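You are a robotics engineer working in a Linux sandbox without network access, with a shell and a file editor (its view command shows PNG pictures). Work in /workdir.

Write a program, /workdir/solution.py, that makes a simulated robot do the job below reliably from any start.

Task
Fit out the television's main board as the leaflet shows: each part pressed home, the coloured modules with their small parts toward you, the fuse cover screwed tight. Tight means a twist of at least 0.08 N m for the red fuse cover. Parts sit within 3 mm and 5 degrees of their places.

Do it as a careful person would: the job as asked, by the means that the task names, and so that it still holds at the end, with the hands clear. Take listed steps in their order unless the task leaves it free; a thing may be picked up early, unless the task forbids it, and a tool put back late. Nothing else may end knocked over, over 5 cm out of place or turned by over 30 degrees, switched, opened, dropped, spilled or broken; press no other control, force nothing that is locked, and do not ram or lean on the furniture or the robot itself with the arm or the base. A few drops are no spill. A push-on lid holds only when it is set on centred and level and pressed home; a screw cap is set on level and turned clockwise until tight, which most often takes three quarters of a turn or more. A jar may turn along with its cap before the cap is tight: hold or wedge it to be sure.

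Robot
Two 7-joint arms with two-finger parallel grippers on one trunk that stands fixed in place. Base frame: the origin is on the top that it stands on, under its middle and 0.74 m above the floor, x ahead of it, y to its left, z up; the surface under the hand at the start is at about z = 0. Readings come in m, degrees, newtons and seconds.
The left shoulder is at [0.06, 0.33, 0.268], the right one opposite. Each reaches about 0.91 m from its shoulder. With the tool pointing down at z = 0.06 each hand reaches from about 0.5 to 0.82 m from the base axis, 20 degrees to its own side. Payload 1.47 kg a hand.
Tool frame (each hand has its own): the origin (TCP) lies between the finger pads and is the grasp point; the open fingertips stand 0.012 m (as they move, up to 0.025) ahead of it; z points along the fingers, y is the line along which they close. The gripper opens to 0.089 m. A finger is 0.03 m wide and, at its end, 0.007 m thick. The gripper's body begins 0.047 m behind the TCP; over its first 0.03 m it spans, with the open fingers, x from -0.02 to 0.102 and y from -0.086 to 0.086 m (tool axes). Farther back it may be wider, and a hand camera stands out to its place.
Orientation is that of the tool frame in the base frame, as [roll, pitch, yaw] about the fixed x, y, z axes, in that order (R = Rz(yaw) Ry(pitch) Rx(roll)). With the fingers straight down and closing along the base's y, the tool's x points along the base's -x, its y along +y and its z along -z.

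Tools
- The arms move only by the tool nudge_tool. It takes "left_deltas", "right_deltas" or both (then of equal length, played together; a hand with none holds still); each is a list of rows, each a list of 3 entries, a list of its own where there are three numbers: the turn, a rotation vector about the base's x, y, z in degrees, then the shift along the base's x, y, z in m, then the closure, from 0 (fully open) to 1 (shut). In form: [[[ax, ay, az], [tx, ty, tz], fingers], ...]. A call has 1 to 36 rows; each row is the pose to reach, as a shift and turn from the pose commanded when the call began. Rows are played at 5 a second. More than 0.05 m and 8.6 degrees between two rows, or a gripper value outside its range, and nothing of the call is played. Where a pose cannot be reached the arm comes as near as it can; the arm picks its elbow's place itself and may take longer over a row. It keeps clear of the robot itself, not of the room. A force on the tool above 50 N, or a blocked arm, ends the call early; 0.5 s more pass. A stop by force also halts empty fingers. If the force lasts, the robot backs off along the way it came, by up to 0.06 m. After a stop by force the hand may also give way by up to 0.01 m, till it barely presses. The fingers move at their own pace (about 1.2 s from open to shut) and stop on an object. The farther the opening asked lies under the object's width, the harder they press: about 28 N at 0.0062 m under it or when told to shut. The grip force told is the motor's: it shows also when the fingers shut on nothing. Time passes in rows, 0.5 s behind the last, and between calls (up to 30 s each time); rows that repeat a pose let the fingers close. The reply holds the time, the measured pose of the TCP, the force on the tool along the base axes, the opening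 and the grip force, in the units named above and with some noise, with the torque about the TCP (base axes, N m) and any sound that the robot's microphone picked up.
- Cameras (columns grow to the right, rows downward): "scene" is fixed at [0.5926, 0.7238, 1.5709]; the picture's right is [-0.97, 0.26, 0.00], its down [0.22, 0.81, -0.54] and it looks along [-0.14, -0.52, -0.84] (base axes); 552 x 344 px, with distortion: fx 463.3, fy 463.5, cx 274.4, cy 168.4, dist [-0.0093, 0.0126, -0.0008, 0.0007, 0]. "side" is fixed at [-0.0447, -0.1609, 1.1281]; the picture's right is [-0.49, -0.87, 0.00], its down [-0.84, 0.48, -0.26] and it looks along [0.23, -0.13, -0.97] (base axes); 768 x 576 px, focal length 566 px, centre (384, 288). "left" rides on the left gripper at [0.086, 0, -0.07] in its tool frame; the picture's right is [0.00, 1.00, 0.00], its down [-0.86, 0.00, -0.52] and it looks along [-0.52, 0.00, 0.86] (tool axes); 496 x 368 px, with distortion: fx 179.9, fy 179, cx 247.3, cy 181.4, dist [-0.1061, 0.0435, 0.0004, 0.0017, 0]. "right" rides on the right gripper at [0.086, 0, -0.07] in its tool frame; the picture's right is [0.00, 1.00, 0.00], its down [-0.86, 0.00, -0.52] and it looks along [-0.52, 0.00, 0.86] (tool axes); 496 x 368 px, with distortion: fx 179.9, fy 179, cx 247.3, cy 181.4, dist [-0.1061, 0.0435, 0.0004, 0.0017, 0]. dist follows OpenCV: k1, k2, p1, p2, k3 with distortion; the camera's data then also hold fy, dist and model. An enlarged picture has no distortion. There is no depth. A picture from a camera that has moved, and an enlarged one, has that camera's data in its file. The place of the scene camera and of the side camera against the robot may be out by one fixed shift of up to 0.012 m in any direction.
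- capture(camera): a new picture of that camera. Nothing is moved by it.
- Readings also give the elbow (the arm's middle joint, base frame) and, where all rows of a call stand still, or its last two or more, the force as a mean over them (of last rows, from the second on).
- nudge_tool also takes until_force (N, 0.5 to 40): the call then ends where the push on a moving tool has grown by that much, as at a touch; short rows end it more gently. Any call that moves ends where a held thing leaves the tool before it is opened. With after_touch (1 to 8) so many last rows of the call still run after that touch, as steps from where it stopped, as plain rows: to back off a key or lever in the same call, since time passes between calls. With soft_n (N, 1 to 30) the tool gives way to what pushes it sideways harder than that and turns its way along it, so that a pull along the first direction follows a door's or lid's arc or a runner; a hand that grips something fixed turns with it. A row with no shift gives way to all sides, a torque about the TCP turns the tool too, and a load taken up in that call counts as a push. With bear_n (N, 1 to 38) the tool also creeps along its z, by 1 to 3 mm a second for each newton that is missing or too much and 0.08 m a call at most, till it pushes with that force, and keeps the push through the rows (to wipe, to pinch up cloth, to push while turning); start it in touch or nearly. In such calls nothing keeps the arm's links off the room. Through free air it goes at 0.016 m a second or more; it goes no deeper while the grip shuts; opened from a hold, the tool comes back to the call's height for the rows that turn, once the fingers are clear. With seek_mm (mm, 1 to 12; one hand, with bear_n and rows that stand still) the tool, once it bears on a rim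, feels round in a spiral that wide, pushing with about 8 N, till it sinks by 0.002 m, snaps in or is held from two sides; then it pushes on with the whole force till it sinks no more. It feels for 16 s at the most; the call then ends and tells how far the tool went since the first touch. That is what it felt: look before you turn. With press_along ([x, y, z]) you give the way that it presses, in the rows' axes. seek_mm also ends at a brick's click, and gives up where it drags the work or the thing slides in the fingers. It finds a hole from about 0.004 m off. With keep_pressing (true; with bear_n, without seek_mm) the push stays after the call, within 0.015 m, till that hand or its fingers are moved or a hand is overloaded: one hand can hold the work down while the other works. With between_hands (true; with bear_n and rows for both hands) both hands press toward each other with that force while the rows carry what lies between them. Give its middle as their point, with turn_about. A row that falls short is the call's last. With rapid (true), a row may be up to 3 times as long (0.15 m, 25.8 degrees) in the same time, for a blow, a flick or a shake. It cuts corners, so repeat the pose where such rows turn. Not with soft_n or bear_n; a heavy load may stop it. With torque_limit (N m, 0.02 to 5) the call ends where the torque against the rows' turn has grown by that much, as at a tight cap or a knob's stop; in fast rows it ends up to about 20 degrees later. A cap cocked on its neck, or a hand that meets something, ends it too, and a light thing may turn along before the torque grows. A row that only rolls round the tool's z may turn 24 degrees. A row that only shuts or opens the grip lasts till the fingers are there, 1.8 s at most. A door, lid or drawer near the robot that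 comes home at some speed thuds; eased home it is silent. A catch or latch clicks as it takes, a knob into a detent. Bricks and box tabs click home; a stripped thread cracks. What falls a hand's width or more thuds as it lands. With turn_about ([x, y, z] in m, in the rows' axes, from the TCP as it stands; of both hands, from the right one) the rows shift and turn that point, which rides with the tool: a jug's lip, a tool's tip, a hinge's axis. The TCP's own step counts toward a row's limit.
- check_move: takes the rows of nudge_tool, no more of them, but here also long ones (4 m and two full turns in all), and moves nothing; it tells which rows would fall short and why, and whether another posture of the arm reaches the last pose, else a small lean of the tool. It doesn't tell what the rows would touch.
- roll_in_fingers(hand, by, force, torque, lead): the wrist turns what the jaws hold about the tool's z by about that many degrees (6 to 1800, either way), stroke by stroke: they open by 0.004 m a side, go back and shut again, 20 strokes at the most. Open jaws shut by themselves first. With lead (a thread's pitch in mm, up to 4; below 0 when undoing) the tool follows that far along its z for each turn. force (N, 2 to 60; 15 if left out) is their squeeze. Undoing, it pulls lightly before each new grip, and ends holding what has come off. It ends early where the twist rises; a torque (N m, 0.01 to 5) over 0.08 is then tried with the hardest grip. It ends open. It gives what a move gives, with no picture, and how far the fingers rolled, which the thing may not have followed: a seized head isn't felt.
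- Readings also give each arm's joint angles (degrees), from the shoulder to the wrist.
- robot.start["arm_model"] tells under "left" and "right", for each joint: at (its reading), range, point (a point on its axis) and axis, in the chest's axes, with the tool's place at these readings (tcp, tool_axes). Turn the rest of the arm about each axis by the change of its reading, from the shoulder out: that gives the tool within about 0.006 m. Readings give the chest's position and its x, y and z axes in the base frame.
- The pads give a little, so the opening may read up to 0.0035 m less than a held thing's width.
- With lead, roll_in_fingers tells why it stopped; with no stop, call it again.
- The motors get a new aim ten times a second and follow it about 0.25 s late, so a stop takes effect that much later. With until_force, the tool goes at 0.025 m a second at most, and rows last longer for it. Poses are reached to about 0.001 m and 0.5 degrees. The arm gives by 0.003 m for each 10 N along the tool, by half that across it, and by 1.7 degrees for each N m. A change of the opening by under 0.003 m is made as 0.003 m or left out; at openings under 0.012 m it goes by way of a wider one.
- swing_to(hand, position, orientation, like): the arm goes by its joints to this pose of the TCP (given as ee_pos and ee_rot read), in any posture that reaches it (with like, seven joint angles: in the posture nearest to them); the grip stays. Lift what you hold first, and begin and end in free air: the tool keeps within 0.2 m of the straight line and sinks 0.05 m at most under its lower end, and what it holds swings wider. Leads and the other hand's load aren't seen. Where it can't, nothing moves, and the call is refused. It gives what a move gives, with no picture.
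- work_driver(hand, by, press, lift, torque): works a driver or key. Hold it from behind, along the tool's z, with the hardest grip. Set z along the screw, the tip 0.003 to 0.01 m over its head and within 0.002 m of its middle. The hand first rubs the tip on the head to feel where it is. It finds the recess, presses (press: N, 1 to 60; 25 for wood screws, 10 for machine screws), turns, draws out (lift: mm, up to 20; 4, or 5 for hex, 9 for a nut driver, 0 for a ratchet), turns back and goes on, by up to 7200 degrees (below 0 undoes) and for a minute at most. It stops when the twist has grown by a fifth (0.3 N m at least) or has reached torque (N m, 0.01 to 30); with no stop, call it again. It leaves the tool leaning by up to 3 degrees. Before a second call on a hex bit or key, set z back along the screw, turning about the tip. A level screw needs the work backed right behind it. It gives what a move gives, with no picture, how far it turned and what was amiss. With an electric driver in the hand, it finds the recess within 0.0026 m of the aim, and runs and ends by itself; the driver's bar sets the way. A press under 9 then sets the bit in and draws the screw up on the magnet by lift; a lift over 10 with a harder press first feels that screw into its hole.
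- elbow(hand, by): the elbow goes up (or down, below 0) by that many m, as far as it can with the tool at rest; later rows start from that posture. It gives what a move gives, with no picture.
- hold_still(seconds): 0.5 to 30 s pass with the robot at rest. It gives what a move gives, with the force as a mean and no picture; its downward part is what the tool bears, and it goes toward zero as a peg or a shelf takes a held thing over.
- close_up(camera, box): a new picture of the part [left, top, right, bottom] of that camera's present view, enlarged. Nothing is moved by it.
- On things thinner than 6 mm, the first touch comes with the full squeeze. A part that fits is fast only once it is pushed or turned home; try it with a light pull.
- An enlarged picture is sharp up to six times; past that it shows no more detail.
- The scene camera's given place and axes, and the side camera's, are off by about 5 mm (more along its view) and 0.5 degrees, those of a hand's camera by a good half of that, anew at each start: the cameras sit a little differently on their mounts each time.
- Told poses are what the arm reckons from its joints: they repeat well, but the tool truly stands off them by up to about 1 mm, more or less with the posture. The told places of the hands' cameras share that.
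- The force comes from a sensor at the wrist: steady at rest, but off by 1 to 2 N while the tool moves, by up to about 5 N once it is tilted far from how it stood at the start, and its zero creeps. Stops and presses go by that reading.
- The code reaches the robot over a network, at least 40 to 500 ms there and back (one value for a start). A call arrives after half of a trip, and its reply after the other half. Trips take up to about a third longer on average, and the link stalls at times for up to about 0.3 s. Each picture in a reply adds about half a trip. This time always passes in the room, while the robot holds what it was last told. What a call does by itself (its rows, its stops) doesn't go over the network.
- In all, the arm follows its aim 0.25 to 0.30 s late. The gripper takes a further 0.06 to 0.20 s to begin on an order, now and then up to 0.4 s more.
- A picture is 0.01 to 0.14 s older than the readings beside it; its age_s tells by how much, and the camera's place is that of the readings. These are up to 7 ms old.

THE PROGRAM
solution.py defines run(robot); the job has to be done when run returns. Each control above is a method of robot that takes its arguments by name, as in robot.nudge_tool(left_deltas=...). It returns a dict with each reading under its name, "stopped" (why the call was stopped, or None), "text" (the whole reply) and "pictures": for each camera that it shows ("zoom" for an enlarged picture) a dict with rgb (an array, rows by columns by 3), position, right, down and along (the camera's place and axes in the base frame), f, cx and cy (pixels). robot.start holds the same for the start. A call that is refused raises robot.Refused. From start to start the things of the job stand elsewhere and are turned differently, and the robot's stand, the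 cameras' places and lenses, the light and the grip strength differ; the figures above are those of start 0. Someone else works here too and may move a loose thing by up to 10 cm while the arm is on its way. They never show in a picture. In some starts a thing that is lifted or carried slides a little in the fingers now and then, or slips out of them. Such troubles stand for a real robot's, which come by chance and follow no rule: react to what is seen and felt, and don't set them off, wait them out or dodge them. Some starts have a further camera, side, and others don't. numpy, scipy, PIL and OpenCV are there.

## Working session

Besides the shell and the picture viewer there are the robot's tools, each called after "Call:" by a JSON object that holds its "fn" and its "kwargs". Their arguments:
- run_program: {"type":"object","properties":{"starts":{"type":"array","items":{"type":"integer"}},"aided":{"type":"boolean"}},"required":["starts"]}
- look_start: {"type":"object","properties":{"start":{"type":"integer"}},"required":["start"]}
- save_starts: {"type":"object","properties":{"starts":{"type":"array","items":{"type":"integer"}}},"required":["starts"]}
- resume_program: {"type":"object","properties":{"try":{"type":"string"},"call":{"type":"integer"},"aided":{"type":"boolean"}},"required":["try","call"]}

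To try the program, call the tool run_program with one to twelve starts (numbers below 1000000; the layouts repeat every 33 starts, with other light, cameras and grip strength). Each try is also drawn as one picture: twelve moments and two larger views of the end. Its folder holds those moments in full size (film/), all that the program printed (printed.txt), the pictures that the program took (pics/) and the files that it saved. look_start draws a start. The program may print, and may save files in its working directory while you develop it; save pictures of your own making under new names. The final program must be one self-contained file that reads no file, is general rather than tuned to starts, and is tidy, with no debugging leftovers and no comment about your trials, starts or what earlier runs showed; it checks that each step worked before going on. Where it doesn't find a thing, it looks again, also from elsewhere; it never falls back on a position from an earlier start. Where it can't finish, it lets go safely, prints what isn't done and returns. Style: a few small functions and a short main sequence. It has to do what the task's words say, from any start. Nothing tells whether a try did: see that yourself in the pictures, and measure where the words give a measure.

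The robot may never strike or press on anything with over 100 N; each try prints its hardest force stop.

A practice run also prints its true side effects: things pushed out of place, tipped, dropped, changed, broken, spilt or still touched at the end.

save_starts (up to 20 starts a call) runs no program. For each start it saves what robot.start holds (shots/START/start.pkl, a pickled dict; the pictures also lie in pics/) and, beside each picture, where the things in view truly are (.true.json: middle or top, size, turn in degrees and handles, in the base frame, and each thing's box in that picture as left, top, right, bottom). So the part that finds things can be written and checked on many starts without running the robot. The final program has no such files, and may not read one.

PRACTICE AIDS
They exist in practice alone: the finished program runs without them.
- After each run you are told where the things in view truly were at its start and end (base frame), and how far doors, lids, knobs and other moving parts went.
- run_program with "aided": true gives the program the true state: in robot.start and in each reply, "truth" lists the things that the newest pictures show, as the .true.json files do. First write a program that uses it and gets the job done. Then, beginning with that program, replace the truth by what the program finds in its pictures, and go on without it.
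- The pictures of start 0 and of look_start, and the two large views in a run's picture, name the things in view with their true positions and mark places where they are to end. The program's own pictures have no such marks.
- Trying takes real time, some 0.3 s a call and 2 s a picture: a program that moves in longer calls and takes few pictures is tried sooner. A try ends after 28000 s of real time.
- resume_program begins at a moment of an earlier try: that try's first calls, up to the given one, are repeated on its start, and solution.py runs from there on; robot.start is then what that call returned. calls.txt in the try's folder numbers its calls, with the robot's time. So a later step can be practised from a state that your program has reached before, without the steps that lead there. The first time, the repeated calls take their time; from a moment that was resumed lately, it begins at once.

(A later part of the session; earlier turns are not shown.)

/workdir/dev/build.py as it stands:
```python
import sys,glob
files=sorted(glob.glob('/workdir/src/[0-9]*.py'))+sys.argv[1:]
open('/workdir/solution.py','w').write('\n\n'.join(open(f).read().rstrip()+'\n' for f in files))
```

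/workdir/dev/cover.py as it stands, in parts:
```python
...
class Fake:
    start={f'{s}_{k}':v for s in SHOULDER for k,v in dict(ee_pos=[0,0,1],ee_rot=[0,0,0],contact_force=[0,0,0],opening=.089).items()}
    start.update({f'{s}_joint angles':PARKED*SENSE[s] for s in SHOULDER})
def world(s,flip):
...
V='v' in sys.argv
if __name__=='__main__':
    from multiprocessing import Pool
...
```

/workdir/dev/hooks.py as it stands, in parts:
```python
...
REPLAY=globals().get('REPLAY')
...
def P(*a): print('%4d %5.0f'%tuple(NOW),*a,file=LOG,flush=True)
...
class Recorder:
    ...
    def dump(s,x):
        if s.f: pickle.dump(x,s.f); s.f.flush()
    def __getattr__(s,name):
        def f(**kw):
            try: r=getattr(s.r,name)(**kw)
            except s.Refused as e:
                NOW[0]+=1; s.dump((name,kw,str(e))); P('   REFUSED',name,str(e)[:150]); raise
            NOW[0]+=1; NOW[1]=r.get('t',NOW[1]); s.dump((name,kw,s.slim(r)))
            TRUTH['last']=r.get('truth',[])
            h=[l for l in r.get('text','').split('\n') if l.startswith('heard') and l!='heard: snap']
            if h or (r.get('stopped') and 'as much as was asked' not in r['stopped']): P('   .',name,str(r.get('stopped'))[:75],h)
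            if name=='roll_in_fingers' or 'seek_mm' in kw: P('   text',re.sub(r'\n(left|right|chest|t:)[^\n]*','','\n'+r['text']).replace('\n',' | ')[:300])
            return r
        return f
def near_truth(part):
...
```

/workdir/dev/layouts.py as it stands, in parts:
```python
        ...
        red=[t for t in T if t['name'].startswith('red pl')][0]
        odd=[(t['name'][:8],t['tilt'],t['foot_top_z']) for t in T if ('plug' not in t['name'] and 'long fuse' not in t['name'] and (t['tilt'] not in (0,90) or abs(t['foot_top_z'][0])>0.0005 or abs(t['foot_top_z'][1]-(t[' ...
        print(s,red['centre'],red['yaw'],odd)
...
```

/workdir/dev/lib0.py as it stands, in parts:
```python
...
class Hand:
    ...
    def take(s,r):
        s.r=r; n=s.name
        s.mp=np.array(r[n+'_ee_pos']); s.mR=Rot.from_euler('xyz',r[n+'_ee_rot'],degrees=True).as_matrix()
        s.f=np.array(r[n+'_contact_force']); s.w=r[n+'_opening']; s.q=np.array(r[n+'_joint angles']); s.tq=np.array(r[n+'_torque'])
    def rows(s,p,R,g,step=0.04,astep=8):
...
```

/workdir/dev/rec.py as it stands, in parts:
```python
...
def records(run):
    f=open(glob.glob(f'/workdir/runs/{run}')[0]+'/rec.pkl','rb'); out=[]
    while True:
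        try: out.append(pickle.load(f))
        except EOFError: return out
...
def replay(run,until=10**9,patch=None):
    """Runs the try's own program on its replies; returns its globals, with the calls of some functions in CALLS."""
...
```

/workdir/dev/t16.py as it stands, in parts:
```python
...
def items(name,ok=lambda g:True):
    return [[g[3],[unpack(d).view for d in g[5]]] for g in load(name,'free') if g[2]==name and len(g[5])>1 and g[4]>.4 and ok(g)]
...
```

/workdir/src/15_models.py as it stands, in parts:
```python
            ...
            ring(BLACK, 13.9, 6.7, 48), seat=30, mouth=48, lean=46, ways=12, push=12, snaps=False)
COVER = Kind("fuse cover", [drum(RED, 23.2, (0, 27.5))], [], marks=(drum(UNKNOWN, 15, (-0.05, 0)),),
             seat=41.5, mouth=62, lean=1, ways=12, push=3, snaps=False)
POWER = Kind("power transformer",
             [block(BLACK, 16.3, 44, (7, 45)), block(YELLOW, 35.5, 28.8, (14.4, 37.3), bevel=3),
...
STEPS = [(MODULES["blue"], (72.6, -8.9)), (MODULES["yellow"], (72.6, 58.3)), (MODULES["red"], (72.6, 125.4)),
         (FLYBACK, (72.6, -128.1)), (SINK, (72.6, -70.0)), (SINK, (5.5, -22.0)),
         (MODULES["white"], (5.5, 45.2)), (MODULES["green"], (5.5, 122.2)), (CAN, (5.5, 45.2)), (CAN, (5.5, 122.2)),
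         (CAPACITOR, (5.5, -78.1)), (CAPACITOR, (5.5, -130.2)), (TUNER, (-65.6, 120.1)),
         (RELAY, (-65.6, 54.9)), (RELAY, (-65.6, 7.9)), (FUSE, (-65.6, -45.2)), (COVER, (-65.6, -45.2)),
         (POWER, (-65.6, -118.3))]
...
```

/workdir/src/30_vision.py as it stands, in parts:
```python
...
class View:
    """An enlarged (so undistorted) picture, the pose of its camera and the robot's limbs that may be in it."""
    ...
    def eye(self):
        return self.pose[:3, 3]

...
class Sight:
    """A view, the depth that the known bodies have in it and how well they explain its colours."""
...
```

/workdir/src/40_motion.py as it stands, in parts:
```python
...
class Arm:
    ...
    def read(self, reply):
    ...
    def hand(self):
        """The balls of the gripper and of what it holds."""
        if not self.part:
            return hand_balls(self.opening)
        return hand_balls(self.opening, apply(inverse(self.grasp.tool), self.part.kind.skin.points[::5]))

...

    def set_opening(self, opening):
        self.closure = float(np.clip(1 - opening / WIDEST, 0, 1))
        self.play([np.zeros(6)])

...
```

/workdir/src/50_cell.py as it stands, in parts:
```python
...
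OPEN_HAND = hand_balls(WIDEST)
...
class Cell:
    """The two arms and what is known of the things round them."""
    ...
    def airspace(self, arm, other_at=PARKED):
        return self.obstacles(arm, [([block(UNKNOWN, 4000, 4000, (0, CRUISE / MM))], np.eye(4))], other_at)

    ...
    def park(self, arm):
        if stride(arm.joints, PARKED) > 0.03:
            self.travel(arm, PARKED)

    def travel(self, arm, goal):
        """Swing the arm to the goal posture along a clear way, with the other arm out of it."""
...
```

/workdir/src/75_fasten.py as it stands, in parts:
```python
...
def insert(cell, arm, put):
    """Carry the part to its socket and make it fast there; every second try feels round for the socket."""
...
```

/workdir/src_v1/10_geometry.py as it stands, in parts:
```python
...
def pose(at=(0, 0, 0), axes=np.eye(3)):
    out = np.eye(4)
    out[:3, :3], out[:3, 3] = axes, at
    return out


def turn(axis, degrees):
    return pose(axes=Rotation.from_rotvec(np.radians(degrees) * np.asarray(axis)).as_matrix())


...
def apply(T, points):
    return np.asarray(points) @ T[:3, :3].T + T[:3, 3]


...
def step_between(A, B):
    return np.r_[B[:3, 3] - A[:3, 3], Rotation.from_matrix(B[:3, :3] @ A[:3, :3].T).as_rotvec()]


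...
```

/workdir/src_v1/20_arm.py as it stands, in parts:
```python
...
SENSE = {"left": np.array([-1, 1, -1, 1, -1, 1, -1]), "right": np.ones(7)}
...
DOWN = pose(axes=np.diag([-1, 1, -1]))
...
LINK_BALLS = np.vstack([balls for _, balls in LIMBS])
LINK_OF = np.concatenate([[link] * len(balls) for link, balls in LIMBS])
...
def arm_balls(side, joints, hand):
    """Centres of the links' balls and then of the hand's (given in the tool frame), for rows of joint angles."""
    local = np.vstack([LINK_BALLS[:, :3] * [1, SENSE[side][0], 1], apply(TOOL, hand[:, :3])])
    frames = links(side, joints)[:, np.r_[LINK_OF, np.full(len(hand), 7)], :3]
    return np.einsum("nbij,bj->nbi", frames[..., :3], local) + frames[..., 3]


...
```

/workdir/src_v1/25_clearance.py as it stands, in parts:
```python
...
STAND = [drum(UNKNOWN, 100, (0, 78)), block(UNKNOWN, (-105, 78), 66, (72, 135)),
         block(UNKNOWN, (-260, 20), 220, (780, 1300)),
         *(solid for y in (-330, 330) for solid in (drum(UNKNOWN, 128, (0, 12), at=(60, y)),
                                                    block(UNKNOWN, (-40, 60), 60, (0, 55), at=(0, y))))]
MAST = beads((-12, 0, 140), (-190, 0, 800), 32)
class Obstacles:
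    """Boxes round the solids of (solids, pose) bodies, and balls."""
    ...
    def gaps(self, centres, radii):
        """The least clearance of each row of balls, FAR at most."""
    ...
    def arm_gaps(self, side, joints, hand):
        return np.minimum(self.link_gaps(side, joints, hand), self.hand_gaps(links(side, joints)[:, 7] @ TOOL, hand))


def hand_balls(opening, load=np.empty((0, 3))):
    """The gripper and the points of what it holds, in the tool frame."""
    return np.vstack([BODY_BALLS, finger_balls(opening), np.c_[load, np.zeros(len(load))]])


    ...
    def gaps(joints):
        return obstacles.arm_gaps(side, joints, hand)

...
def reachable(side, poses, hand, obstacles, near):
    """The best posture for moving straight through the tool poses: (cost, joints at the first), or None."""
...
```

```bash
cd /workdir && sed -n '/STEP 3/,/STEP 4/p' runs/017_start5/log.txt | grep -v -E "was refused" | cut -c1-210 | head -40; echo; sed -n '/STEP 11/,$p' runs/017_start5/log.txt | grep -v -E "was refused|REFUSED" | cut -c1-230 | head -44
```

```text
 217   319 ==== STEP 3 flyback transformer
 225   332 pinpoint   flyback transformer [ 607.2 -417.4   15.8] z[94 34  1] y[ 34 -94   0] sup 0.63 gain [17789.  5565.]
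 225   332 inspect flyback transformer moved [0.5 0.1 0.1] T[flybac [ 0.2 -0.4 -0.2] 110.0 90 [0.0, 0.031]]
 225   332 first_move right stopovers 1 cost 2.9 lean 15/75 w 46.0 open 60/60 tool [21.6  0.  39.9] to [ 529.  -210.7    0. ]
 233   348 take   sup 0.70 refined [ 0.2 -0.2  0.3 -0.1  0.1  0.2] opening 46.0
 235   356    . swing_to stopped (right hand): the held thing left the tool; the commanded pose is n ['heard: thud']
 235   356 SETBACK the flyback transformer slipped out of the fingers
 257   387 survey(5s) missing [] green  [408 191  30]; white  [346 278  29]; fuse [ 288 -476   21]; shield [483 197  28]; power  [ 523 -311   17]; tuner [212 -69  10]; flybac [ 583 -434   13]; shield [187 282  
 265   396 pinpoint   flyback transformer [ 582.6 -433.5   16.5] z[ 97 -23   1] y[-20 -86 -47] sup 0.60 gain [20189.  6095.]
 265   396 inspect flyback transformer moved [-0.5  0.7  3.4] T[flybac [-0.4 -0.5  0.5] 78.0 90 [-0.008, 0.041]]
 265   396 first_move right stopovers 2 cost 1.7 lean 13/15 w 60.0 open 74/74 tool [16.3 -4.4 30. ] to [ 637.8 -451.1   16.1]
 274   410 take   sup 0.64 refined [-0.3 -0.1  0.2  0.2  0.4  0.2] opening 60.0
 278   420 check_hold   sup 0.64 0.62 0.62 0.58 change [-0.6  0.4 -0.   0.2 -0.7  0.3] z[-100    1    0] T[flybac [-0.3  0.2  1.1] -90.0 90 [0.108, 0.14]]
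 282   430 touch_down   by [ 1.  -0.4 -4.8] force [-0.3  0.   1.9] over floor 7.7
 293   443 pinpoint   flyback transformer [ 608.2 -452.1   16.3] z[-100    0    1] y[  0 100   0] sup 0.59 gain [17403.  5554.]
 293   443 inspect flyback transformer moved [-0.3 -0.1 -1. ] T[flybac [-0.8 -0.1  0.3] -89.0 90 [0.0, 0.031]]
 293   443 first_move right stopovers 1 cost 3.2 lean 15/75 w 46.0 open 60/60 tool [21.6  0.  39.9] to [ 687.7 -471.5    0. ]
 302   460 take   sup 0.66 refined [ 0.3  0.2  0.2  0.2 -0.1  0.1] opening 46.0
 307   472 check_hold   sup 0.66 0.70 0.70 0.34 change [ 0.7 -0.3  0.1 -0.2 -0.2  0.2] z[  0   0 100] T[flybac [-0.4  0.4  0.9] 60.0 0 [0.11, 0.17]]
 311   482 touch_down   by [ 0.7 -0.2 -4.2] force [0.4 0.  1.5] over floor 7.6
 324   505 pinpoint   flyback transformer [ 687.6 -470.8   30.6] z[  1   0 100] y[-50 -87   0] sup 0.69 gain [13716.  4656.]
 324   505 inspect flyback transformer moved [-0.9  0.2  0. ] T[flybac [-0.4  0.2  0.6] 60.0 0 [0.0, 0.06]]
 324   505 first_move right stopovers 0 cost 1.8 lean 0/0 w 32.1 open 46/46 tool [-0.  -6.  48.4] to [ 431.6 -218.3   28.6]
 332   516 SETBACK the flyback transformer isn't where it was
 350   538 survey(4s) missing [] green  [408 191  30]; white  [347 279  29]; fuse [ 288 -475   22]; shield [483 198  27]; power  [ 523 -311   17]; tuner [212 -69  10]; flybac [ 680 -377   21]; capaci [ 215 -194
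 357   552 pinpoint   flyback transformer [ 681.9 -378.4   16.1] z[-94 -35   1] y[ 34 -90  28] sup 0.44 gain [13139.  5383.]
 357   552 pinpoint   flyback transformer [ 681.9 -378.4   16.2] z[-94 -35   1] y[-31  82 -49] sup 0.52 gain [13830.  5206.] tumbled
 357   552 inspect flyback transformer moved [ 2.  -1.  -4.4] T[flybac [-0.1 -0.4  0.2] 111.0 90 [-0.009, 0.041]]
 357   552 first_move right stopovers 2 cost 1.7 lean 1/30 w 60.0 open 74/74 tool [15.1 -8.7 30. ] to [ 678.1 -391.3   16.1]
 366   568 take   sup 0.67 refined [-0.2  0.2  0.7 -0.1 -0.5 -0.2] opening 60.0
 370   576 check_hold   sup 0.67 0.50 0.56 0.53 change [ 0.   0.4  1.  -0.1 -1.4 -0.2] z[-100    0    0] T[flybac [-0.3  0.2  0.5] 91.0 90 [0.106, 0.141]]
 374   586 touch_down   by [ 0.7  0.  -4. ] force [ 0.5 -0.3  1.4] over floor 7.2
 383   597 pinpoint   flyback transformer [ 648.  -393.4   16.2] z[-100   -1    1] y[ 0 98 18] sup 0.61 gain [18090.  5546.]
 383   597 inspect flyback transformer moved [-0.3 -2.6 -0.1] T[flybac [-1.  -0.4  0.2] 90.0 90 [-0.003, 0.036]]
 383   597 first_move right stopovers 1 cost 3.5 lean 18/75 w 46.0 open 60/60 tool [18.7  0.  39.1] to [ 707.5 -511.6    0. ]
 391   613 take   sup 0.63 refined [-0.2 -0.1  0.8 -0.2 -0.2 -0.1] opening 46.0
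 394   620    REFUSED swing_to it found no way there; nothing moved
 397   626 check_hold   sup 0.63 0.77 0.77 0.34 change [-0.7 -0.9 -0.1  0.5 -0.3  0.4] z[  1  -1 100] T[flybac [-0.6  0.3  1.4] -89.0 1 [0.108, 0.169]]
 401   636 touch_down   by [ 0.5 -0.2 -4.4] force [ 0.6 -0.2  1.1] over floor 7.9
 411   655 pinpoint   flyback transformer [ 709.1 -511.2   31. ] z[ -1   0 100] y[ -1 100   0] sup 0.78 gain [13757.  4291.]

 866  1377 ==== STEP 11 capacitor
 886  1411 pinpoint   capacitor [113.  276.3  12.2] z[60 80  4] y[ 80 -60   0] sup 0.62 gain [4648. 1933.]
 886  1411 inspect(8s) capacitor moved [ 1.8 -0.5  0.6] T[smooth [0.  0.3 0.2] -37.0 90 [-0.004, 0.029]]
 886  1411 first_move left stopovers 2 cost 4.3 lean 45/45 w 42.0 open 56/56 tool [24.9 16.4 20.9] to [149.8 151.1  12.3]
 892  1423 SETBACK the left hand met something: None
 906  1437 survey(3s) missing [] fuse [ 289 -476   19]; power  [ 523 -311   17]; tuner [212 -69  10]; fuse c [ 498 -394   13]; relay [ 433 -411    9]; relay [ 186 -542    8]; capaci [111 277  11]
 916  1467    . swing_to stopped (left hand): the arm was blocked; the commanded pose is now the mea []
 916  1467 SETBACK the left arm didn't arrive: stopped (left hand): the arm was blocked; the commanded pose is now the measured one
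 930  1480 survey(3s) missing [] fuse [ 288 -475   21]; power  [ 523 -311   17]; tuner [212 -69  11]; fuse c [ 498 -394   12]; relay [ 433 -411    9]; relay [ 186 -541    9]; capaci [112 277  12]
 938  1499 pinpoint   capacitor [112.9 276.2  12.1] z[60 80  3] y[ 80 -60   0] sup 0.67 gain [4537. 1932.]
 938  1499 inspect(3s) capacitor moved [ 1.3 -0.7  0.3] T[smooth [-0.1  0.2  0.1] -37.0 90 [-0.004, 0.029]]
 938  1499 first_move left stopovers 2 cost 4.5 lean 45/45 w 42.0 open 56/56 tool [27.  18.5 20.9] to [112.6 140.8  12.3]
 944  1512 SETBACK the left hand met something: None
 958  1525 survey(3s) missing [] fuse [ 289 -475   20]; power  [ 523 -311   17]; tuner [212 -69  10]; fuse c [ 498 -394   13]; relay [ 433 -411    8]; relay [ 186 -542    8]; capaci [112 277  12]
 967  1546 pinpoint   capacitor [113.2 276.2  12. ] z[61 79 -3] y[ 79 -61   0] sup 0.65 gain [4768. 1945.]
 967  1546 inspect(3s) capacitor moved [ 1.6 -0.8  0.4] T[smooth [0.2 0.2 0. ] -37.0 90 [-0.004, 0.029]]
 967  1546 first_move left stopovers 2 cost 4.5 lean 45/45 w 42.0 open 56/56 tool [24.9 16.4 20.9] to [149.8 151.1  12.3]
 973  1559 SETBACK the left hand met something: None
 987  1572 survey(2s) missing [] fuse [ 288 -475   21]; power  [ 523 -311   17]; tuner [212 -69  10]; fuse c [ 498 -394   13]; relay [ 433 -411    9]; relay [ 186 -541    8]; capaci [112 277  12]
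 996  1593 pinpoint   capacitor [113.1 276.3  12.2] z[60 80  4] y[ 80 -60   0] sup 0.67 gain [4484. 1933.]
 996  1593 inspect(2s) capacitor moved [ 1.2 -0.5  0.3] T[smooth [0.1 0.3 0.2] -37.0 90 [-0.004, 0.029]]
 996  1593 first_move left stopovers 2 cost 4.4 lean 45/45 w 42.0 open 56/56 tool [27.  18.5 20.9] to [149.8 151.1  12.3]
1003  1606 SETBACK the left hand met something: None
1017  1619 survey(3s) missing [] fuse [ 288 -475   21]; power  [ 523 -311   17]; tuner [212 -69  10]; fuse c [ 498 -394   13]; relay [ 433 -411    8]; relay [ 192 -533   16]; capaci [111 277   9]
1023  1631 pinpoint   capacitor [112.8 276.7  11.6] z[61 79  1] y[ 79 -61   0] sup 0.55 gain [4618. 2487.]
1023  1631 inspect capacitor moved [ 2.3 -0.1  2.5] T[smooth [-0.2  0.7 -0.4] -37.0 90 [-0.004, 0.029]]
1023  1631 first_move left stopovers 2 cost 4.3 lean 60/60 w 42.0 open 56/56 tool [19.5 21.7 20.9] to [149.5  91.1  12.3]
1028  1641 SETBACK the left hand met something: None
1043  1655 survey(3s) missing [] fuse [ 288 -475   20]; power  [ 523 -311   17]; tuner [212 -69  10]; fuse c [ 498 -393   13]; relay [ 433 -411    8]; relay [ 186 -541    9]; capaci [112 277  12]
1052  1675 pinpoint   capacitor [113.2 276.3  12.1] z[60 80  3] y[ 80 -60   0] sup 0.62 gain [4602. 1943.]
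1052  1675 inspect(2s) capacitor moved [ 1.4 -0.8  0.3] T[smooth [0.2 0.3 0.1] -37.0 90 [-0.004, 0.029]]
1052  1675 first_move left stopovers 2 cost 4.7 lean 60/60 w 42.0 open 56/56 tool [18.  19.1 20.9] to [149.6 111.1  12.3]
1059  1692 SETBACK the left hand met something: None
1074  1706 survey(2s) missing [] fuse [ 288 -475   21]; power  [ 523 -311   17]; tuner [212 -69  11]; fuse c [ 498 -394   13]; relay [ 433 -411    9]; relay [ 192 -532   17]; capaci [112 277  11]
1089  1737 pinpoint   capacitor [113.  276.2  11.8] z[60 80  4] y[ 80 -60   0] sup 0.61 gain [4643. 1936.]
1089  1737 inspect(9s) capacitor moved [ 1.4 -0.5  0.3] T[smooth [ 0.   0.2 -0.2] -37.0 90 [-0.004, 0.029]]
1089  1737 first_move left stopovers 2 cost 4.1 lean 45/45 w 42.0 open 56/56 tool [27.  18.5 20.9] to [132.6 140.7  12.3]
1095  1749 SETBACK the left hand met something: None
1109  1762 survey(3s) missing [] fuse [ 288 -475   20]; power  [ 523 -311   17]; tuner [212 -68   9]; fuse c [ 498 -394   13]; relay [ 433 -410    8]; relay [ 186 -542    7]; capaci [113 275  19]
1136  1788 pinpoint   capacitor [114.6 275.6  14. ] z[-62 -79  -3] y[-79  62   0] sup 0.73 gain [1843. 1568.]
1144  1806 pinpoint   capacitor [112.9 276.6  12.3] z[60 80 -2] y[ 80 -60   0] sup 0.55 gain [7052. 4069.]
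1144  1806 inspect(2s) capacitor moved [ 0.2  2.  -7. ] T[smooth [-0.1  0.6  0.3] -37.0 90 [-0.004, 0.029]]
1144  1806 first_move(2s) left stopovers 2 cost 4.8 lean 60/60 w 42.0 open 56/56 tool [21.  24.3 20.9] to [129.9 171.2  12.3]
1149  1819 SETBACK the left hand met something: None
```

```bash
cd /workdir && cat > dev/t21.py <<'EOF'
import sys,re; sys.path.insert(0,'dev')
from rec import *
run=sys.argv[1]; R=records(run)
for k in map(int,sys.argv[2:]):
    nm,kw,r=R[k]; side=kw.get('hand') or kw.get('camera') or [x for x in kw if x.endswith('deltas')][0][:-7]
    kw={a:(np.round(b[-1][1],3).tolist() if a.endswith('deltas') else np.round(b,3).tolist() if isinstance(b,list) else b) for a,b in kw.items()}
    print(k,nm,kw)
    if isinstance(r,str): print('    ',r); continue
    print('    ',r[side+'_ee_pos'],r[side+'_ee_rot'],r[side+'_joint angles'],r[side+'_contact_force'],r[side+'_opening'],re.sub(r'\n(left|right|chest|t:)[^\n]*','','\n'+r['text']).replace('\n',' | ')[:400])
EOF
python3 dev/t21.py 017_start5 891 892 1028 914 915 916; cat /tmp/bash_jobs.1000/9571a8702135/stdout | tail -8 | cut -c1-150
```

```text
891 nudge_tool {'left_deltas': [0.0, 0.0, 0.0]}
     [0.1228, 0.2618, 0.1473] [-177.1, 44.9, -34.7] [109.4, -66.1, -67.9, 158.1, -26.9, 105.5, 53.0] [-0.1, 0.8, -1.1] 0.056 
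892 nudge_tool {'left_deltas': [0.002, 0.003, -0.085], 'until_force': 8}
     [0.1242, 0.2636, 0.1026] [-177.0, 45.0, -34.6] [110.9, -63.0, -77.2, 160.7, -34.6, 98.7, 50.9] [0.2, 0.0, 0.4] 0.056 
1028 nudge_tool {'left_deltas': [0.0, 0.001, -0.083], 'until_force': 8}
     [0.1296, 0.263, 0.1058] [179.0, -60.0, 143.4] [125.2, -56.9, -92.3, 151.2, -28.9, 101.4, -133.7] [-0.1, 0.3, -1.2] 0.0556  | stops so far: 1
914 swing_to {'hand': 'left', 'position': [0.225, 0.417, 0.37], 'like': [1.375, -23.108, -50.519, 122.035, 21.349, 126.511, -9.8], 'orientation': [120.905, 33.211, 4.355]}
     [0.2247, 0.4161, 0.3702] [120.8, 33.3, 4.0] [1.0, -22.8, -50.1, 122.0, 21.4, 126.7, -10.1] [0.6, -0.7, -1.0] 0.0888 
915 swing_to {'hand': 'left', 'position': [0.172, 0.163, 0.25], 'like': [42.95, -23.716, -2.138, 137.669, 11.598, 101.822, 71.1], 'orientation': [-148.462, 22.065, 37.428]}
     [0.1718, 0.1629, 0.2498] [-148.3, 22.2, 37.3] [40.4, -23.5, 0.2, 137.6, 12.1, 102.1, 70.2] [0.4, 0.6, -0.7] 0.0888 
916 swing_to {'hand': 'left', 'position': [-0.026, 0.162, 0.127], 'like': [84.525, -24.324, 46.242, 153.304, 1.847, 77.132, 152.0], 'orientation': [180.0, -36.0, 30.0]}
     [0.1212, 0.1276, 0.1696] [-176.0, -45.3, 19.1] [71.9, -31.5, 36.1, 157.8, -18.9, 77.1, 129.1] [-0.2, -0.3, -0.8] 0.0888  | the left wrist leant on something, up to 28 N | stops so far: 1 | stopped (left hand): the arm was blocked; the commanded pose is now the measured one
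017_start1 100
Stopped: there is no white module where one seemed to be. Not fitted: white module, green module, shield can, shield can, capacitor, capacitor, tuner,
017_start2 35
```

```bash
cd /workdir && python3 dev/t21.py 017_start5 192 193; sed -n '/STEP 2/,/STEP 3/p' runs/017_start5/log.txt | cut -c1-200 | head -20;  python3 dev/t21.py 017_start4 205 206; awk '$1>=190 && $1<=235' runs/017_start4/log.txt | cut -c1-200
```

```text
192 nudge_tool {'left_deltas': [0.006, -0.003, 0.02]}
     [0.4296, 0.0398, 0.09] [178.2, 5.7, 90.1] [36.8, 9.3, 0.4, 132.1, 6.1, 33.8, 122.5] [1.4, -3.1, 4.6] 0.012 
193 nudge_tool {'left_deltas': [0.004, -0.003, 0.019], 'until_force': 8}
     [0.4293, 0.0397, 0.0906] [178.6, 5.1, 90.1] [36.9, 9.5, 0.4, 131.5, 5.5, 34.9, 123.0] [1.9, -2.0, -1.6] 0.012  | stopped in row 1 (left hand): the force on the tool changed by as much as was asked; the commanded pose now lies on the row's line, as far along as the tool got
 132   193 ==== STEP 2 red module
 140   204 pinpoint   red module [346.3 192.7  32.2] z[  0   0 100] y[  0 100   0] sup 0.51 gain [12120.  3380.]
 140   204 inspect red module moved [-0.4  1.9  2. ] T[red pl [-0.7  0.7  0.2] -90.0 0 [0.007, 0.056]]
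 140   204 first_move left stopovers 0 cost 1.1 lean 0/0 w 12.0 open 26/26 tool [-0. -0. 59.] to [432.8  35.2  28.7]
 148   217 take   sup 0.50 refined [-0.1  0.3  0.5  1.  -0.5 -0.4] opening 12.0
 153   229 check_hold   sup 0.50 0.35 0.36 0.27 change [ 0.5 -0.  -0.8 -0.6  1.2 -0.7] z[ -1  -2 100] T[red pl [-0.7  0.5  1.7] -90.0 1 [0.049, 0.099]]
 156   231 line_up   sup 0.44 socket [0.5 0.7 1.8]
 158   234 touch_down   by [-0.2  0.3 -2.4] force [-0.3 -0.2  0.4] over floor 11.2
 173   252 press   nosnap 8.2:4 8.2:8 8.1:12 8.2:15 8.1:17 8.1:20 7.8:22 7.7:24 7.1:27 7.0:30 6.8:33 6.7:34 6.6:38 6.6:43 6.3:-0 xy [-1.4 -1.6] left [-0.3  0.  -0.5]
 175   253 check_hold   sup 0.44 0.38 0.41 0.25 change [ 0.9 -0.4  0.2  0.3  2.   0.3] z[  0  -3 100] T[red pl [-1.  -0.   1.2] -91.0 2 [0.049, 0.099]]
 178   256 line_up   sup 0.43 socket [0.5 0.6 1. ]
 180   259 touch_down   by [-0.2 -0.1 -4.8] force [-2.2 -1.4  1. ] over floor 9.3
 181   276    text  | the left tool went since the first touch: [-0.0051, 0.0033, -0.0037]
 192   289 press   nosnap 2.0:12 1.8:15 1.8:16 1.7:20 1.8:23 1.7:25 1.7:29 1.6:32 1.6:35 1.5:38 1.5:5 xy [ 0.7 -0.4] left [ 2.1 -2.8  5.4]
 193   290 SETBACK the left hand met something: stopped in row 1 (left hand): the force on the tool changed by as much as was asked; the commanded pose now lies on the row's line, as far along as the 
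 193   290 move_on left stopovers 0 cost 0.1 lean 2/3 w 12.0 open 0/26 tool [ 0.8  1.8 58.7] to [432.8  35.2  28.7]
 198   299 check_hold   sup 0.43 0.34 0.35 0.33 change [ 0.6  0.4 -0.1 -1.   0.4  0. ] z[ -2  -1 100] T[red pl [-1.3  0.7  6.9] -91.0 3 [0.042, 0.094]]
 201   301 line_up   sup 0.42 socket [0.5 0.8 1.3]
 203   304 touch_down   by [-2.1 -0.8  0.2] force [-1.9 -1.3 -6.7] over floor 17.2
 213   316 press   SNAP 11.7:-7 10.8:-4 10.8:-0 10.7:3 10.7:6 10.6:10 10.3:11 10.3:14 7.2:11 7.1:-7 xy [-0.7  1.9] left [ 0.6 -3.9 -7.4]
205 nudge_tool {'right_deltas': [0.002, 0.001, 0.0], 'until_force': 8}
     [0.4407, -0.3199, 0.1485] [179.3, -60.3, -89.6] [-76.1, -52.3, 99.5, 132.4, -5.6, 61.2, 110.4] [0.1, 0.0, -1.6] 0.0458  | head pan, tilt: [8.6, 63.1]
206 nudge_tool {'right_deltas': [-0.0, -0.001, -0.105], 'until_force': 8}
     [0.4407, -0.3205, 0.0583] [179.3, -60.3, -89.6] [-85.3, -58.4, 113.7, 131.6, 0.1, 53.2, 115.8] [-0.2, 0.3, -0.3] 0.0458  | head pan, tilt: [8.6, 63.1] | stopped in row 5 (right hand): the force on the tool changed by as much as was asked; the commanded pose now lies on the row's line, as far along as the tool got
 190   346 pinpoint   flyback transformer [ 426.8 -241.2   16.3] z[-46 -89   0] y[ 89 -46  -1] sup 0.53 gain [17456.  5507.]
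 190   346 inspect flyback transformer moved [ 1.1 -0.3 -1.2] T[flybac [-0.2 -0.2  0.3] -27.0 90 [0.0, 0.031]]
 190   346 first_move right stopovers 1 cost 4.0 lean 30/60 w 46.0 open 60/60 tool [-18.8   0.   38.7] to [ 439.3 -339.7    0. ]
 199   365 take   sup 0.59 refined [-0.6 -0.4  0.6 -0.   0.1  0. ] opening 45.8
 204   376 check_hold   sup 0.59 0.64 0.65 0.32 change [ 0.1  0.8  0.3  0.4 -0.2  0. ] z[  0  -1 100] T[flybac [-0.7  0.7  1.6] 1.0 0 [0.108, 0.168]]
 206   383 SETBACK the right hand met something: stopped in row 5 (right hand): the force on the tool changed by as much as was asked; the commanded pose now lies on the row's line, as far along as th
 206   383 move_on right stopovers 1 cost 0.6 lean 60/60 w 46.0 open 0/60 tool [-19.3   1.1  38.9] to [ 499.3 -399.7    0. ]
 209   390 check_hold   sup 0.32 0.66 0.66 0.33 change [ 0.3  0.  -0.2  0.2 -0.1 -0.1] z[  0   0 100] T[flybac [-1.4  1.8  0.9] 0.0 0 [0.108, 0.169]]
 213   401 touch_down   by [ 0.  -0.4 -3.5] force [-0.1  0.2  1.7] over floor 9.0
 223   417 pinpoint   flyback transformer [ 500.  -400.8   31.4] z[  0   0 100] y[100   0   0] sup 0.54 gain [12711.  4079.]
 223   417 inspect flyback transformer moved [ 0.6 -0.9 -0.5] T[flybac [0.  0.2 1.4] 0.0 0 [0.0, 0.06]]
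 223   417 first_move right stopovers 0 cost 1.4 lean 0/0 w 46.0 open 60/60 tool [-0.  0. 45.] to [381.7 -67.9  29.5]
 231   433 take   sup 0.76 refined [ 0.3 -0.4 -0.3 -0.2  0.   0.3] opening 45.8
```

```bash
cd /workdir && ps aux --sort=-%cpu | head -5 | cut -c1-150; free -m; ls -la dev/sights runs/017_start0/rec.pkl; cat /tmp/bash_jobs.1000/9571a8702135/stderr | tail -5; dmesg 2>/dev/null | tail -3
```

```text
USER       PID %CPU %MEM    VSZ   RSS TTY      STAT START   TIME COMMAND
root      5104  0.4  0.0      0     0 ?        I    06:39   0:01 [kdamond.0]
               total        used        free      shared  buff/cache   available
Mem:            3984        2948         747          13         513        1036
Swap:              0           0           0
-rw-r--r-- 1 agent agent 115800316 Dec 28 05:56 runs/017_start0/rec.pkl

dev/sights:
total 96220
drwxr-xr-x 2 agent agent     4096 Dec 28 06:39 .
drwxr-xr-x 4 agent agent     4096 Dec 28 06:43 ..
-rw-r--r-- 1 agent agent 72394480 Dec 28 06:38 017_start1.pkl
-rw-r--r-- 1 agent agent 26121548 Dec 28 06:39 017_start2.pkl
```

```bash
cd /workdir && kill -- -$(cat /tmp/bash_jobs.1000/9571a8702135/pid); rm -rf dev/sights; cat > dev/keep.py <<'EOF'
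# dev only: keeps the close sights in sights.pkl
def keep_sights(G,path):
    out=open(path,'wb'); last=[]
    def png(a): return cv2.imencode('.png',a)[1]
    def pack(s):
        v=s.view
        if not hasattr(s,'packed'): s.packed=dict(rgb=png(v.rgb.astype(np.uint8)),pose=v.pose,f=v.f,centre=v.centre,wood=v.wood,depth=png((np.minimum(s.depth,6)*1e4).astype(np.uint16).reshape(v.rows,-1)),colour=png(s.colour.astype(np.uint8).reshape(v.rows,-1)))
        return s.packed
    def add(what,kind,T,sights,**k): pickle.dump(dict(what=what,kind=kind.name,pose=T,sights=[pack(s) for s in sights],call=G['NOW'][0],truth=G['TRUTH'].get('last'),**k),out); out.flush()
    f=G['sight_of']
    def g(*a,**k): last[:]=last[-1:]+[f(*a,**k)]; return last[-1]
    G['sight_of']=g
    p=G['pinpoint']
    def q(kind,guesses,sights,*a,**k):
        r=p(kind,guesses,sights,*a,**k)
        if not a and not k: add('free',kind,r[0],sights,support=r[1],guess=guesses[0])
        return r
    G['pinpoint']=q
    c=G['check_hold']
    def h(cell,arm,*a,**k):
        exp=arm.tcp@G['inverse'](arm.grasp.tool); r=c(cell,arm,*a,**k); add('held',arm.part.kind,arm.part.pose,last[-1:],guess=exp,tcp=arm.tcp); return r
    G['check_hold']=h
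    l=G['looks_seated']
    def m(cell,arm,part):
        r=l(cell,arm,part); add('seat',part.kind,part.pose,last[-1:],ok=r); return r
    G['looks_seated']=m
if 'REPLAY' in globals() and not REPLAY: keep_sights(globals(),'sights.pkl')
EOF
cat > dev/harvest.py <<'EOF'
"""The close sights of recorded runs (runs/*/sights.pkl)."""
from core import *
from rec import *
def one(run):
    exec(open('dev/keep.py').read(),globals()); replay(run,patch=lambda G:keep_sights(G,f'runs/{run}/sights.pkl')); print(run,flush=True)
def unpack(d):
    v=View(dict(rgb=cv2.imdecode(d['rgb'],1),position=d['pose'][:3,3],right=d['pose'][:3,0],down=d['pose'][:3,1],along=d['pose'][:3,2],f=d['f'],cx=d['centre'][0],cy=d['centre'][1]),np.eye(4),d['wood'],[])
    s=Sight(v,[]); s.depth,s.colour=cv2.imdecode(d['depth'],-1).ravel()*1e-4,cv2.imdecode(d['colour'],-1).ravel().astype(int); v.sight=s; return s
def load(name='',what=None,runs='*'):
    out=[]
    for f in sorted(glob.glob(f'runs/{runs}/sights.pkl')):
        h=open(f,'rb')
        while True:
            try: g=pickle.load(h)
            except (EOFError,pickle.UnpicklingError): break
            if g['kind'].startswith(name) and what in (None,g['what']): out.append(dict(g,run=f.split('/')[1]))
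    return out
KINDS={k.name:k for k,_ in STEPS}
KEY={'flyback transformer':'flyback','power transformer':'power','fuse':'long fuse','fuse cover':'cover','tuner':'tuner'}
def truth_of(g):
    key=KEY.get(g['kind'],g['kind'].replace(' module',' plug')); mid=apply(g['pose'],KINDS[g['kind']].middle)
    ts=[t for t in g['truth'] or [] if key in t['name'] and np.linalg.norm(np.array(t['centre'])-mid)<.015]
    return ts[0] if ts else None
if __name__=='__main__': one(sys.argv[1])
EOF
export OMP_NUM_THREADS=1 OPENBLAS_NUM_THREADS=1; (ls runs | grep 017 | xargs -P 2 -n 1 python3 dev/harvest.py > /tmp/harvest.log 2>&1 &) ; cat > dev/t22.py <<'EOF'
from core import *
from rec import *
# clearances in my model at the readings of some calls
run=sys.argv[1]; R=records(run)
for k in map(int,sys.argv[2:]):
    nm,kw,r=R[k]; side=kw.get('hand') or [x for x in kw if x.endswith('deltas')][0][:-7]
    q=np.array(r[side+'_joint angles'])*SENSE[side]; hand=hand_balls(r[side+'_opening'])
    c=arm_balls(side,q[None],hand)[0]; rad=np.r_[LINK_BALLS[:,3],hand[:,3]]; link=np.r_[LINK_OF,np.full(len(hand),7)]
    O=Obstacles([(STAND,np.eye(4))],MAST)
    g=O.gaps(c[:,None],rad[:,None].T[0][:,None]*0)[:] if 0 else np.array([O.gaps(c[None,i:i+1],rad[i:i+1])[0] for i in range(len(c))])
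    print(k,q,'stand gaps per link',[int(g[link==l].min()*1e3) for l in range(8)])
    D=np.linalg.norm(c[:,None]-c,axis=2)-rad[:,None]-rad
    print('   own',[(a,b,int(D[link==a][:,link==b].min()*1e3)) for a in range(8) for b in range(a+2,8) if D[link==a][:,link==b].min()<.04])
    print('   wrist',c[link==6][[0,-1]]*1e3)
EOF
python3 dev/t22.py 017_start5 892 1028 1059 1095 916
```

```text
892 [-110.9  -63.    77.2  160.7   34.6   98.7  -50.9] stand gaps per link [-50, 40, 40, 40, 40, 40, 40, 40]
   own [(0, 2, 27), (0, 7, 16), (2, 4, 28)]
   wrist [[313.41 231.1  284.57]
 [224.76 182.79 231.34]]
1028 [-125.2  -56.9   92.3  151.2   28.9  101.4  133.7] stand gaps per link [-50, 40, 40, 40, 40, 40, 40, 40]
   own [(0, 2, 27), (0, 7, 23), (2, 4, 28)]
   wrist [[350.63 209.48 241.05]
 [254.71 166.4  196.69]]
1059 [-125.5  -59.2   92.5  151.4   29.7  101.9  130.1] stand gaps per link [-50, 40, 40, 40, 40, 40, 40, 40]
   own [(0, 2, 27), (0, 7, 20), (2, 4, 28)]
   wrist [[348.86 207.19 237.42]
 [251.37 164.86 195.82]]
1095 [-111.6  -62.6   77.   160.2   34.2   98.8  -50.6] stand gaps per link [-50, 40, 40, 40, 40, 40, 40, 40]
   own [(0, 2, 27), (0, 7, 18), (2, 4, 28)]
   wrist [[314.51 228.07 286.47]
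 [225.72 180.37 232.93]]
916 [ -71.9  -31.5  -36.1  157.8   18.9   77.1 -129.1] stand gaps per link [-50, 40, 40, 40, 40, 40, -21, 35]
   own [(0, 2, 27), (2, 4, 28)]
   wrist [[ 12.35  97.61 408.57]
 [  3.44  73.5  297.37]]
```

```bash
cd /workdir && export OMP_NUM_THREADS=1 && cat > dev/t23.py <<'EOF'
from core import *
from rec import *
# for each swing: how far the reached posture is from the asked one, and the model's least gap to the stand on the line
rows=[]
for run in sys.argv[1:]:
    R=records(run); last=R[0][2]
    for k,(nm,kw,r) in enumerate(R):
        if nm=='swing_to':
            side=kw['hand']; a=np.array(last[side+'_joint angles'])*SENSE[side]; b=np.array(kw['like'])*SENSE[side]
            O=Obstacles([(STAND,np.eye(4))],MAST); line=np.linspace(a,b,25); hand=hand_balls(last[side+'_opening'])
            g=O.arm_gaps(side,line,hand)
            c=arm_balls(side,line,hand[hand[:,3]>0]); rad=np.r_[LINK_BALLS[:,3],hand[hand[:,3]>0][:,3]]; link=np.r_[LINK_OF,np.full((hand[:,3]>0).sum(),7)]
            D=np.linalg.norm(c[:,:,None]-c[:,None],axis=3)-rad[:,None]-rad
            own=[(D[:,link==i][:,:,link>=j].min()) for i,j in ((0,4),(1,4),(2,5),(3,6))]
            mast=Obstacles([],MAST).gaps(c[:,link>=2],rad[link>=2]).min()
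            if isinstance(r,str): print(run,k,'REFUSED',side,'gap %.0f mast %.0f'%(g.min()*1e3,mast*1e3),'own',(np.array(own)*1e3).round(),a.round(),b.round(),np.round(kw['position'],2))
            else:
                d=np.abs(np.array(r[side+'_joint angles'])*SENSE[side]-b).max(); rows.append((d,g.min(),mast,*own))
                if d>12 or 'leant' in r['text']: print(run,k,'off %.0f'%d,'gap %.0f mast %.0f'%(g.min()*1e3,mast*1e3),'own',(np.array(own)*1e3).round(),a.round(),b.round(),r['stopped'])
        if not isinstance(r,str) and 'left_joint angles' in r: last=r
rows=np.array(rows); print(len(rows),np.percentile(rows[:,0],[50,90,99]),np.percentile(rows[:,1:]*1e3,[0,1,5],axis=0))
EOF
python3 dev/t23.py 017_start5 017_start4 017_start0 017_start1 | cut -c1-220
```

```text
017_start5 235 off 47 gap 40 mast 40 own [296. 203. 237. 261.] [  1.  34. -10.  83.  -1.  78. -27.] [ 25.  34. -12.  88. -36.  98. 105.] stopped (right hand): the held thing left the tool; the commanded pose is now the m
017_start5 394 REFUSED right gap 40 mast 40 own [303. 201. 186. 252.] [-16.   7.  -3. 105.  51.  52.  88.] [  -8.   26.  -14.  119.  149.   45. -156.] [ 0.69 -0.51  0.15]
017_start5 565 off 12 gap 40 mast 40 own [311. 201. 186. 260.] [ -5.  14. -20. 112.  -3.  71. -24.] [ -36.    3.    4.  127.   -0.   49. -148.] None
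017_start5 805 off 14 gap 40 mast 40 own [271. 199. 154. 253.] [ -1.  -6. -20. 142.  21.  34. 112.] [ 23.  -0. -30. 113.  35.  68.  28.] None
017_start5 874 off 51 gap 40 mast 40 own [274. 203. 179. 261.] [-17. -48.  26. 131.  -2.  81.  59.] [-38. -69.   6. 108. -11.  80. -38.] None
017_start5 875 REFUSED left gap 40 mast 40 own [249. 203. 203. 256.] [ 14. -61.  12. 104. -50. 103.  -7.] [ -58.  -90.  -14.   85.  -21.   80. -135.] [-0.22  0.39  0.76]
017_start5 912 off 57 gap 40 mast 40 own [191. 103. 136. 236.] [-30. -52.   9. 140.  16.  98.  74.] [-63. -76. -27. 126.  23. 116.  -6.] None
017_start5 913 off 178 gap 40 mast 40 own [236. 163. 145. 159.] [-120.  -51.  -18.  120.   31.  142.  -54.] [ -96. -100.  -64.  111.   31.  134.  -88.] None
017_start5 916 off 23 gap -58 mast -50 own [111.  89.  75. 230.] [-40. -24.  -0. 138. -12. 102. -70.] [ -85.  -24.  -46.  153.   -2.   77. -152.] stopped (left hand): the arm was blocked; the commanded pose is now the me
017_start5 1110 REFUSED left gap 9 mast 40 own [ 57.  30.  36. 230.] [ -0. -20.  -0.  68.  -0. 122.   0.] [-22. -48. -11. 162.  -6. 102.   4.] [0.12 0.28 0.19]
017_start5 1112 REFUSED left gap 9 mast 40 own [ 57.  30.  36. 230.] [-11. -34.  -5. 115.  -3. 112.   2.] [-22. -48. -11. 162.  -6. 102.   4.] [0.12 0.28 0.19]
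017_start5 1118 REFUSED left gap 9 mast 40 own [ 57.  30.  36. 225.] [-20. -48.  -9. 156.  -7. 105.   5.] [-22. -48. -11. 162.  -6. 102.   4.] [0.12 0.28 0.19]
017_start5 1120 REFUSED left gap 9 mast 40 own [ 57.  30.  36. 230.] [-24. -50.   5. 160. -11.  96.   4.] [-22. -48. -11. 162.  -6. 102.   4.] [0.12 0.28 0.19]
017_start5 1124 REFUSED left gap 9 mast 40 own [ 57.  30.  36. 230.] [-26. -45.  -6. 162. -10.  90.   4.] [-22. -48. -11. 162.  -6. 102.   4.] [0.12 0.28 0.19]
017_start5 1129 REFUSED left gap 21 mast 40 own [ 66.  42.  42. 234.] [-31. -46. -12. 159.  -8.  99.  -5.] [-27. -47. -11. 160.  -7. 100.  -1.] [0.12 0.26 0.19]
017_start5 1170 off 13 gap 35 mast 39 own [221. 147. 128. 251.] [-46. -51.  11. 146. -11.  85.  40.] [-95. -73. -24. 137. -30.  90. -77.] None
017_start4 526 REFUSED right gap 11 mast 19 own [131.  32.  88. 138.] [ -66.  -57.   24.   91.  -23.  146. -116.] [-100.  -73.  -35.  151.  -23.  112. -144.] [-0.07 -0.37  0.25]
017_start4 530 REFUSED right gap 18 mast 27 own [131.  32.  88. 173.] [ -94.  -70.  -16.  133.  -23.  125. -122.] [-100.  -73.  -35.  151.  -23.  112. -144.] [-0.07 -0.37  0.25]
017_start4 535 REFUSED right gap 14 mast 22 own [153.  51. 104. 182.] [ -98.  -72.  -35.  143.  -19.  112. -136.] [ -99.  -72.  -35.  147.  -21.  112. -140.] [-0.08 -0.38  0.27]
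017_start4 537 REFUSED right gap 18 mast 27 own [131.  32.  88. 173.] [-108.  -69.  -28.  140.  -13.  120. -131.] [-100.  -73.  -35.  151.  -23.  112. -144.] [-0.07 -0.37  0.25]
017_start4 541 REFUSED right gap 13 mast 21 own [131.  32.  88. 173.] [ -98.  -74.  -31.  142.  -23.  114. -137.] [-100.  -73.  -35.  151.  -23.  112. -144.] [-0.07 -0.37  0.25]
017_start4 620 off 102 gap 40 mast 40 own [261. 193. 101. 250.] [ -90.  -56.   78.  135.   57.   74. -114.] [-96. -62.  78. 134.  62.  80. 100.] stopped (right hand): the held thing left the tool; the commanded pose is n
017_start4 641 off 13 gap 40 mast 40 own [315. 201. 219. 230.] [ -1. -20.   0.  68.   0. 122.  -0.] [ 28.   5. -29.  96.  22.  92.   1.] None
017_start4 662 REFUSED left gap 40 mast 40 own [258. 204. 251. 254.] [-48.  58. -24.  58.  38.  41. 149.] [-26.  57. -40.  77. 128.  11. -96.] [ 0.47 -0.34  0.14]
017_start4 676 off 13 gap 40 mast 40 own [315. 201. 222. 231.] [  1. -20.  -0.  68.  -0. 122.   0.] [ 33.   4. -35.  92.  26. 102.   6.] None
017_start4 848 off 15 gap 40 mast 40 own [295. 201. 165. 259.] [ 16.  18.  -2. 103.   5.  76.  12.] [ 57.  -3. -29. 133. -25.  52. -76.] None
017_start0 597 off 18 gap 40 mast 40 own [296. 201. 169. 259.] [-37.   4.   4. 130.   0.  47.  27.] [-58.  -2.  17. 133.  22.  54.  64.] None
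017_start0 631 off 15 gap 40 mast 40 own [265. 184. 152. 250.] [ 12. -16. -46. 147.  -2.  29. 148.] [-41.   2.   9. 128.  -0.  50. 148.] None
017_start0 820 off 14 gap 40 mast 40 own [308. 201. 208. 260.] [-68.  17.  -2. 112.   1.  50.  19.] [-34.  -2.  -1.  90.   1.  86.  10.] None
017_start0 1507 REFUSED right gap 14 mast 40 own [ 41.  30.  95. 202.] [-23. -72. -58. 159. -35.  95. -62.] [ 21. -81. -54. 163. -40. 117.  28.] [ 0.11 -0.44  0.15]
017_start0 1509 REFUSED right gap 14 mast 40 own [ 41.  30.  96. 202.] [ -0. -77. -57. 161. -38. 107. -16.] [ 21. -81. -54. 163. -40. 117.  28.] [ 0.11 -0.44  0.15]
017_start0 1515 REFUSED right gap 18 mast 40 own [ 41.  33. 106. 202.] [ 15. -81. -54. 158. -38. 111.  19.] [ 21. -81. -54. 163. -40. 117.  28.] [ 0.11 -0.44  0.15]
017_start0 1517 REFUSED right gap 18 mast 40 own [ 41.  33. 106. 202.] [  7. -76. -49. 161. -33. 109.  25.] [ 21. -81. -54. 163. -40. 117.  28.] [ 0.11 -0.44  0.15]
017_start0 1521 REFUSED right gap 18 mast 40 own [ 41.  33. 106. 202.] [ 14. -79. -49. 158. -40. 111.  22.] [ 21. -81. -54. 163. -40. 117.  28.] [ 0.11 -0.44  0.15]
017_start0 1527 REFUSED right gap 18 mast 40 own [ 41.  33. 106. 202.] [ 16. -75. -48. 161. -38. 116.  23.] [ 21. -81. -54. 163. -40. 117.  28.] [ 0.11 -0.44  0.15]
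017_start1 377 REFUSED left gap 40 mast 40 own [249. 202. 251. 260.] [-33.  21. -20.  56.  18. 102.  -0.] [-65.  63. -41.  42.  36.  84.   0.] [ 0.19 -0.36  0.15]
017_start1 379 REFUSED left gap 40 mast 40 own [249. 203. 253. 260.] [-48.  42. -31.  49.  27.  93.  -0.] [-65.  63. -41.  42.  36.  84.   0.] [ 0.19 -0.36  0.15]
017_start1 385 REFUSED left gap 40 mast 40 own [249. 204. 253. 260.] [-59.  56. -33.  47.  34.  87.   1.] [-65.  63. -41.  42.  36.  84.   0.] [ 0.19 -0.36  0.15]
017_start1 387 REFUSED left gap 40 mast 40 own [249. 204. 250. 260.] [-63.  47. -37.  38.  25.  92.  -9.] [-65.  63. -41.  42.  36.  84.   0.] [ 0.19 -0.36  0.15]
017_start1 391 REFUSED left gap 40 mast 40 own [249. 205. 252. 260.] [-62.  61. -40.  37.  38.  80.  -1.] [-65.  63. -41.  42.  36.  84.   0.] [ 0.19 -0.36  0.15]
017_start1 397 REFUSED left gap 40 mast 40 own [249. 205. 253. 260.] [-65.  59. -39.  42.  36.  89.   3.] [-65.  63. -41.  42.  36.  84.   0.] [ 0.19 -0.36  0.15]
017_start1 1166 off 13 gap 40 mast 40 own [194. 141. 124. 234.] [ -3. -29.  -6. 160.  14.  35. 131.] [ 28.   2. -28. 124.  10.  70.  24.] None
017_start1 1178 off 17 gap 40 mast 40 own [273. 199. 160. 256.] [ -2. -17.  -2. 143.  -1.  54. -16.] [-72.   2.  23. 123.  -1.  55. -48.] None
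017_start1 1700 off 16 gap 40 mast 40 own [268. 174. 140. 243.] [ 21. -75.   4. 120.  35. 105.  71.] [ 34. -73.  30. 123.  16. 110.  92.] None
017_start1 1708 off 32 gap 7 mast 15 own [114.  83.  39. 209.] [ 58. -40.  66. 153.  13.  77. 132.] [ 70. -80.  62. 137. -28. 114.  70.] None
1796 [ 1.16  3.79 12.18] [[-58.17 -50.17  43.65  18.18  20.53 116.49]
 [  6.97  18.46  57.91  22.89  33.48 158.57]
 [ 18.48  39.6   84.98  49.96  57.48 202.76]]
```

```bash
cd /workdir && cat > dev/s12.py <<'EOF'
def run(robot):
    cell=Cell(Recorder(robot)); arm=cell.arms[0]
    for a in cell.arms: cell.park(a)
    def chk(goals):
        rows=[[np.degrees(s[3:]).tolist(),s[:3].tolist(),0.5] for s in (step_between(arm.tcp,g) for g in goals)]
        try: r=robot.check_move(left_deltas=rows); P({k:v for k,v in r.items() if k not in('pictures','truth')})
        except robot.Refused as e: P('refused',e)
    T=pose([.2,.2,.16])@turn(Z,-45)@DOWN@turn(Y,-45)
    o=reachable('left',[T],OPEN_HAND,cell.airspace(arm),arm.joints); cell.travel(arm,o[1]); P(arm.tcp[:3,2],arm.joints)
    chk([pose([-.075,.065,-z])@T for z in np.arange(0,.13,.02)])
    chk([pose([-.1,.09,0])@T,T,pose([-.075,.065,-.12])@T,T,pose([0,0,-.12])@T])
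    chk([pose([-.1,-.1,-.12])@T,pose([-.15,-.13,-.12])@T])
    chk([pose([-.1,-.45,-.02])@T])
EOF
python3 dev/build.py dev/hooks.py dev/s12.py; cat /tmp/harvest.log | cut -c1-100
```

```text
(no output)
```

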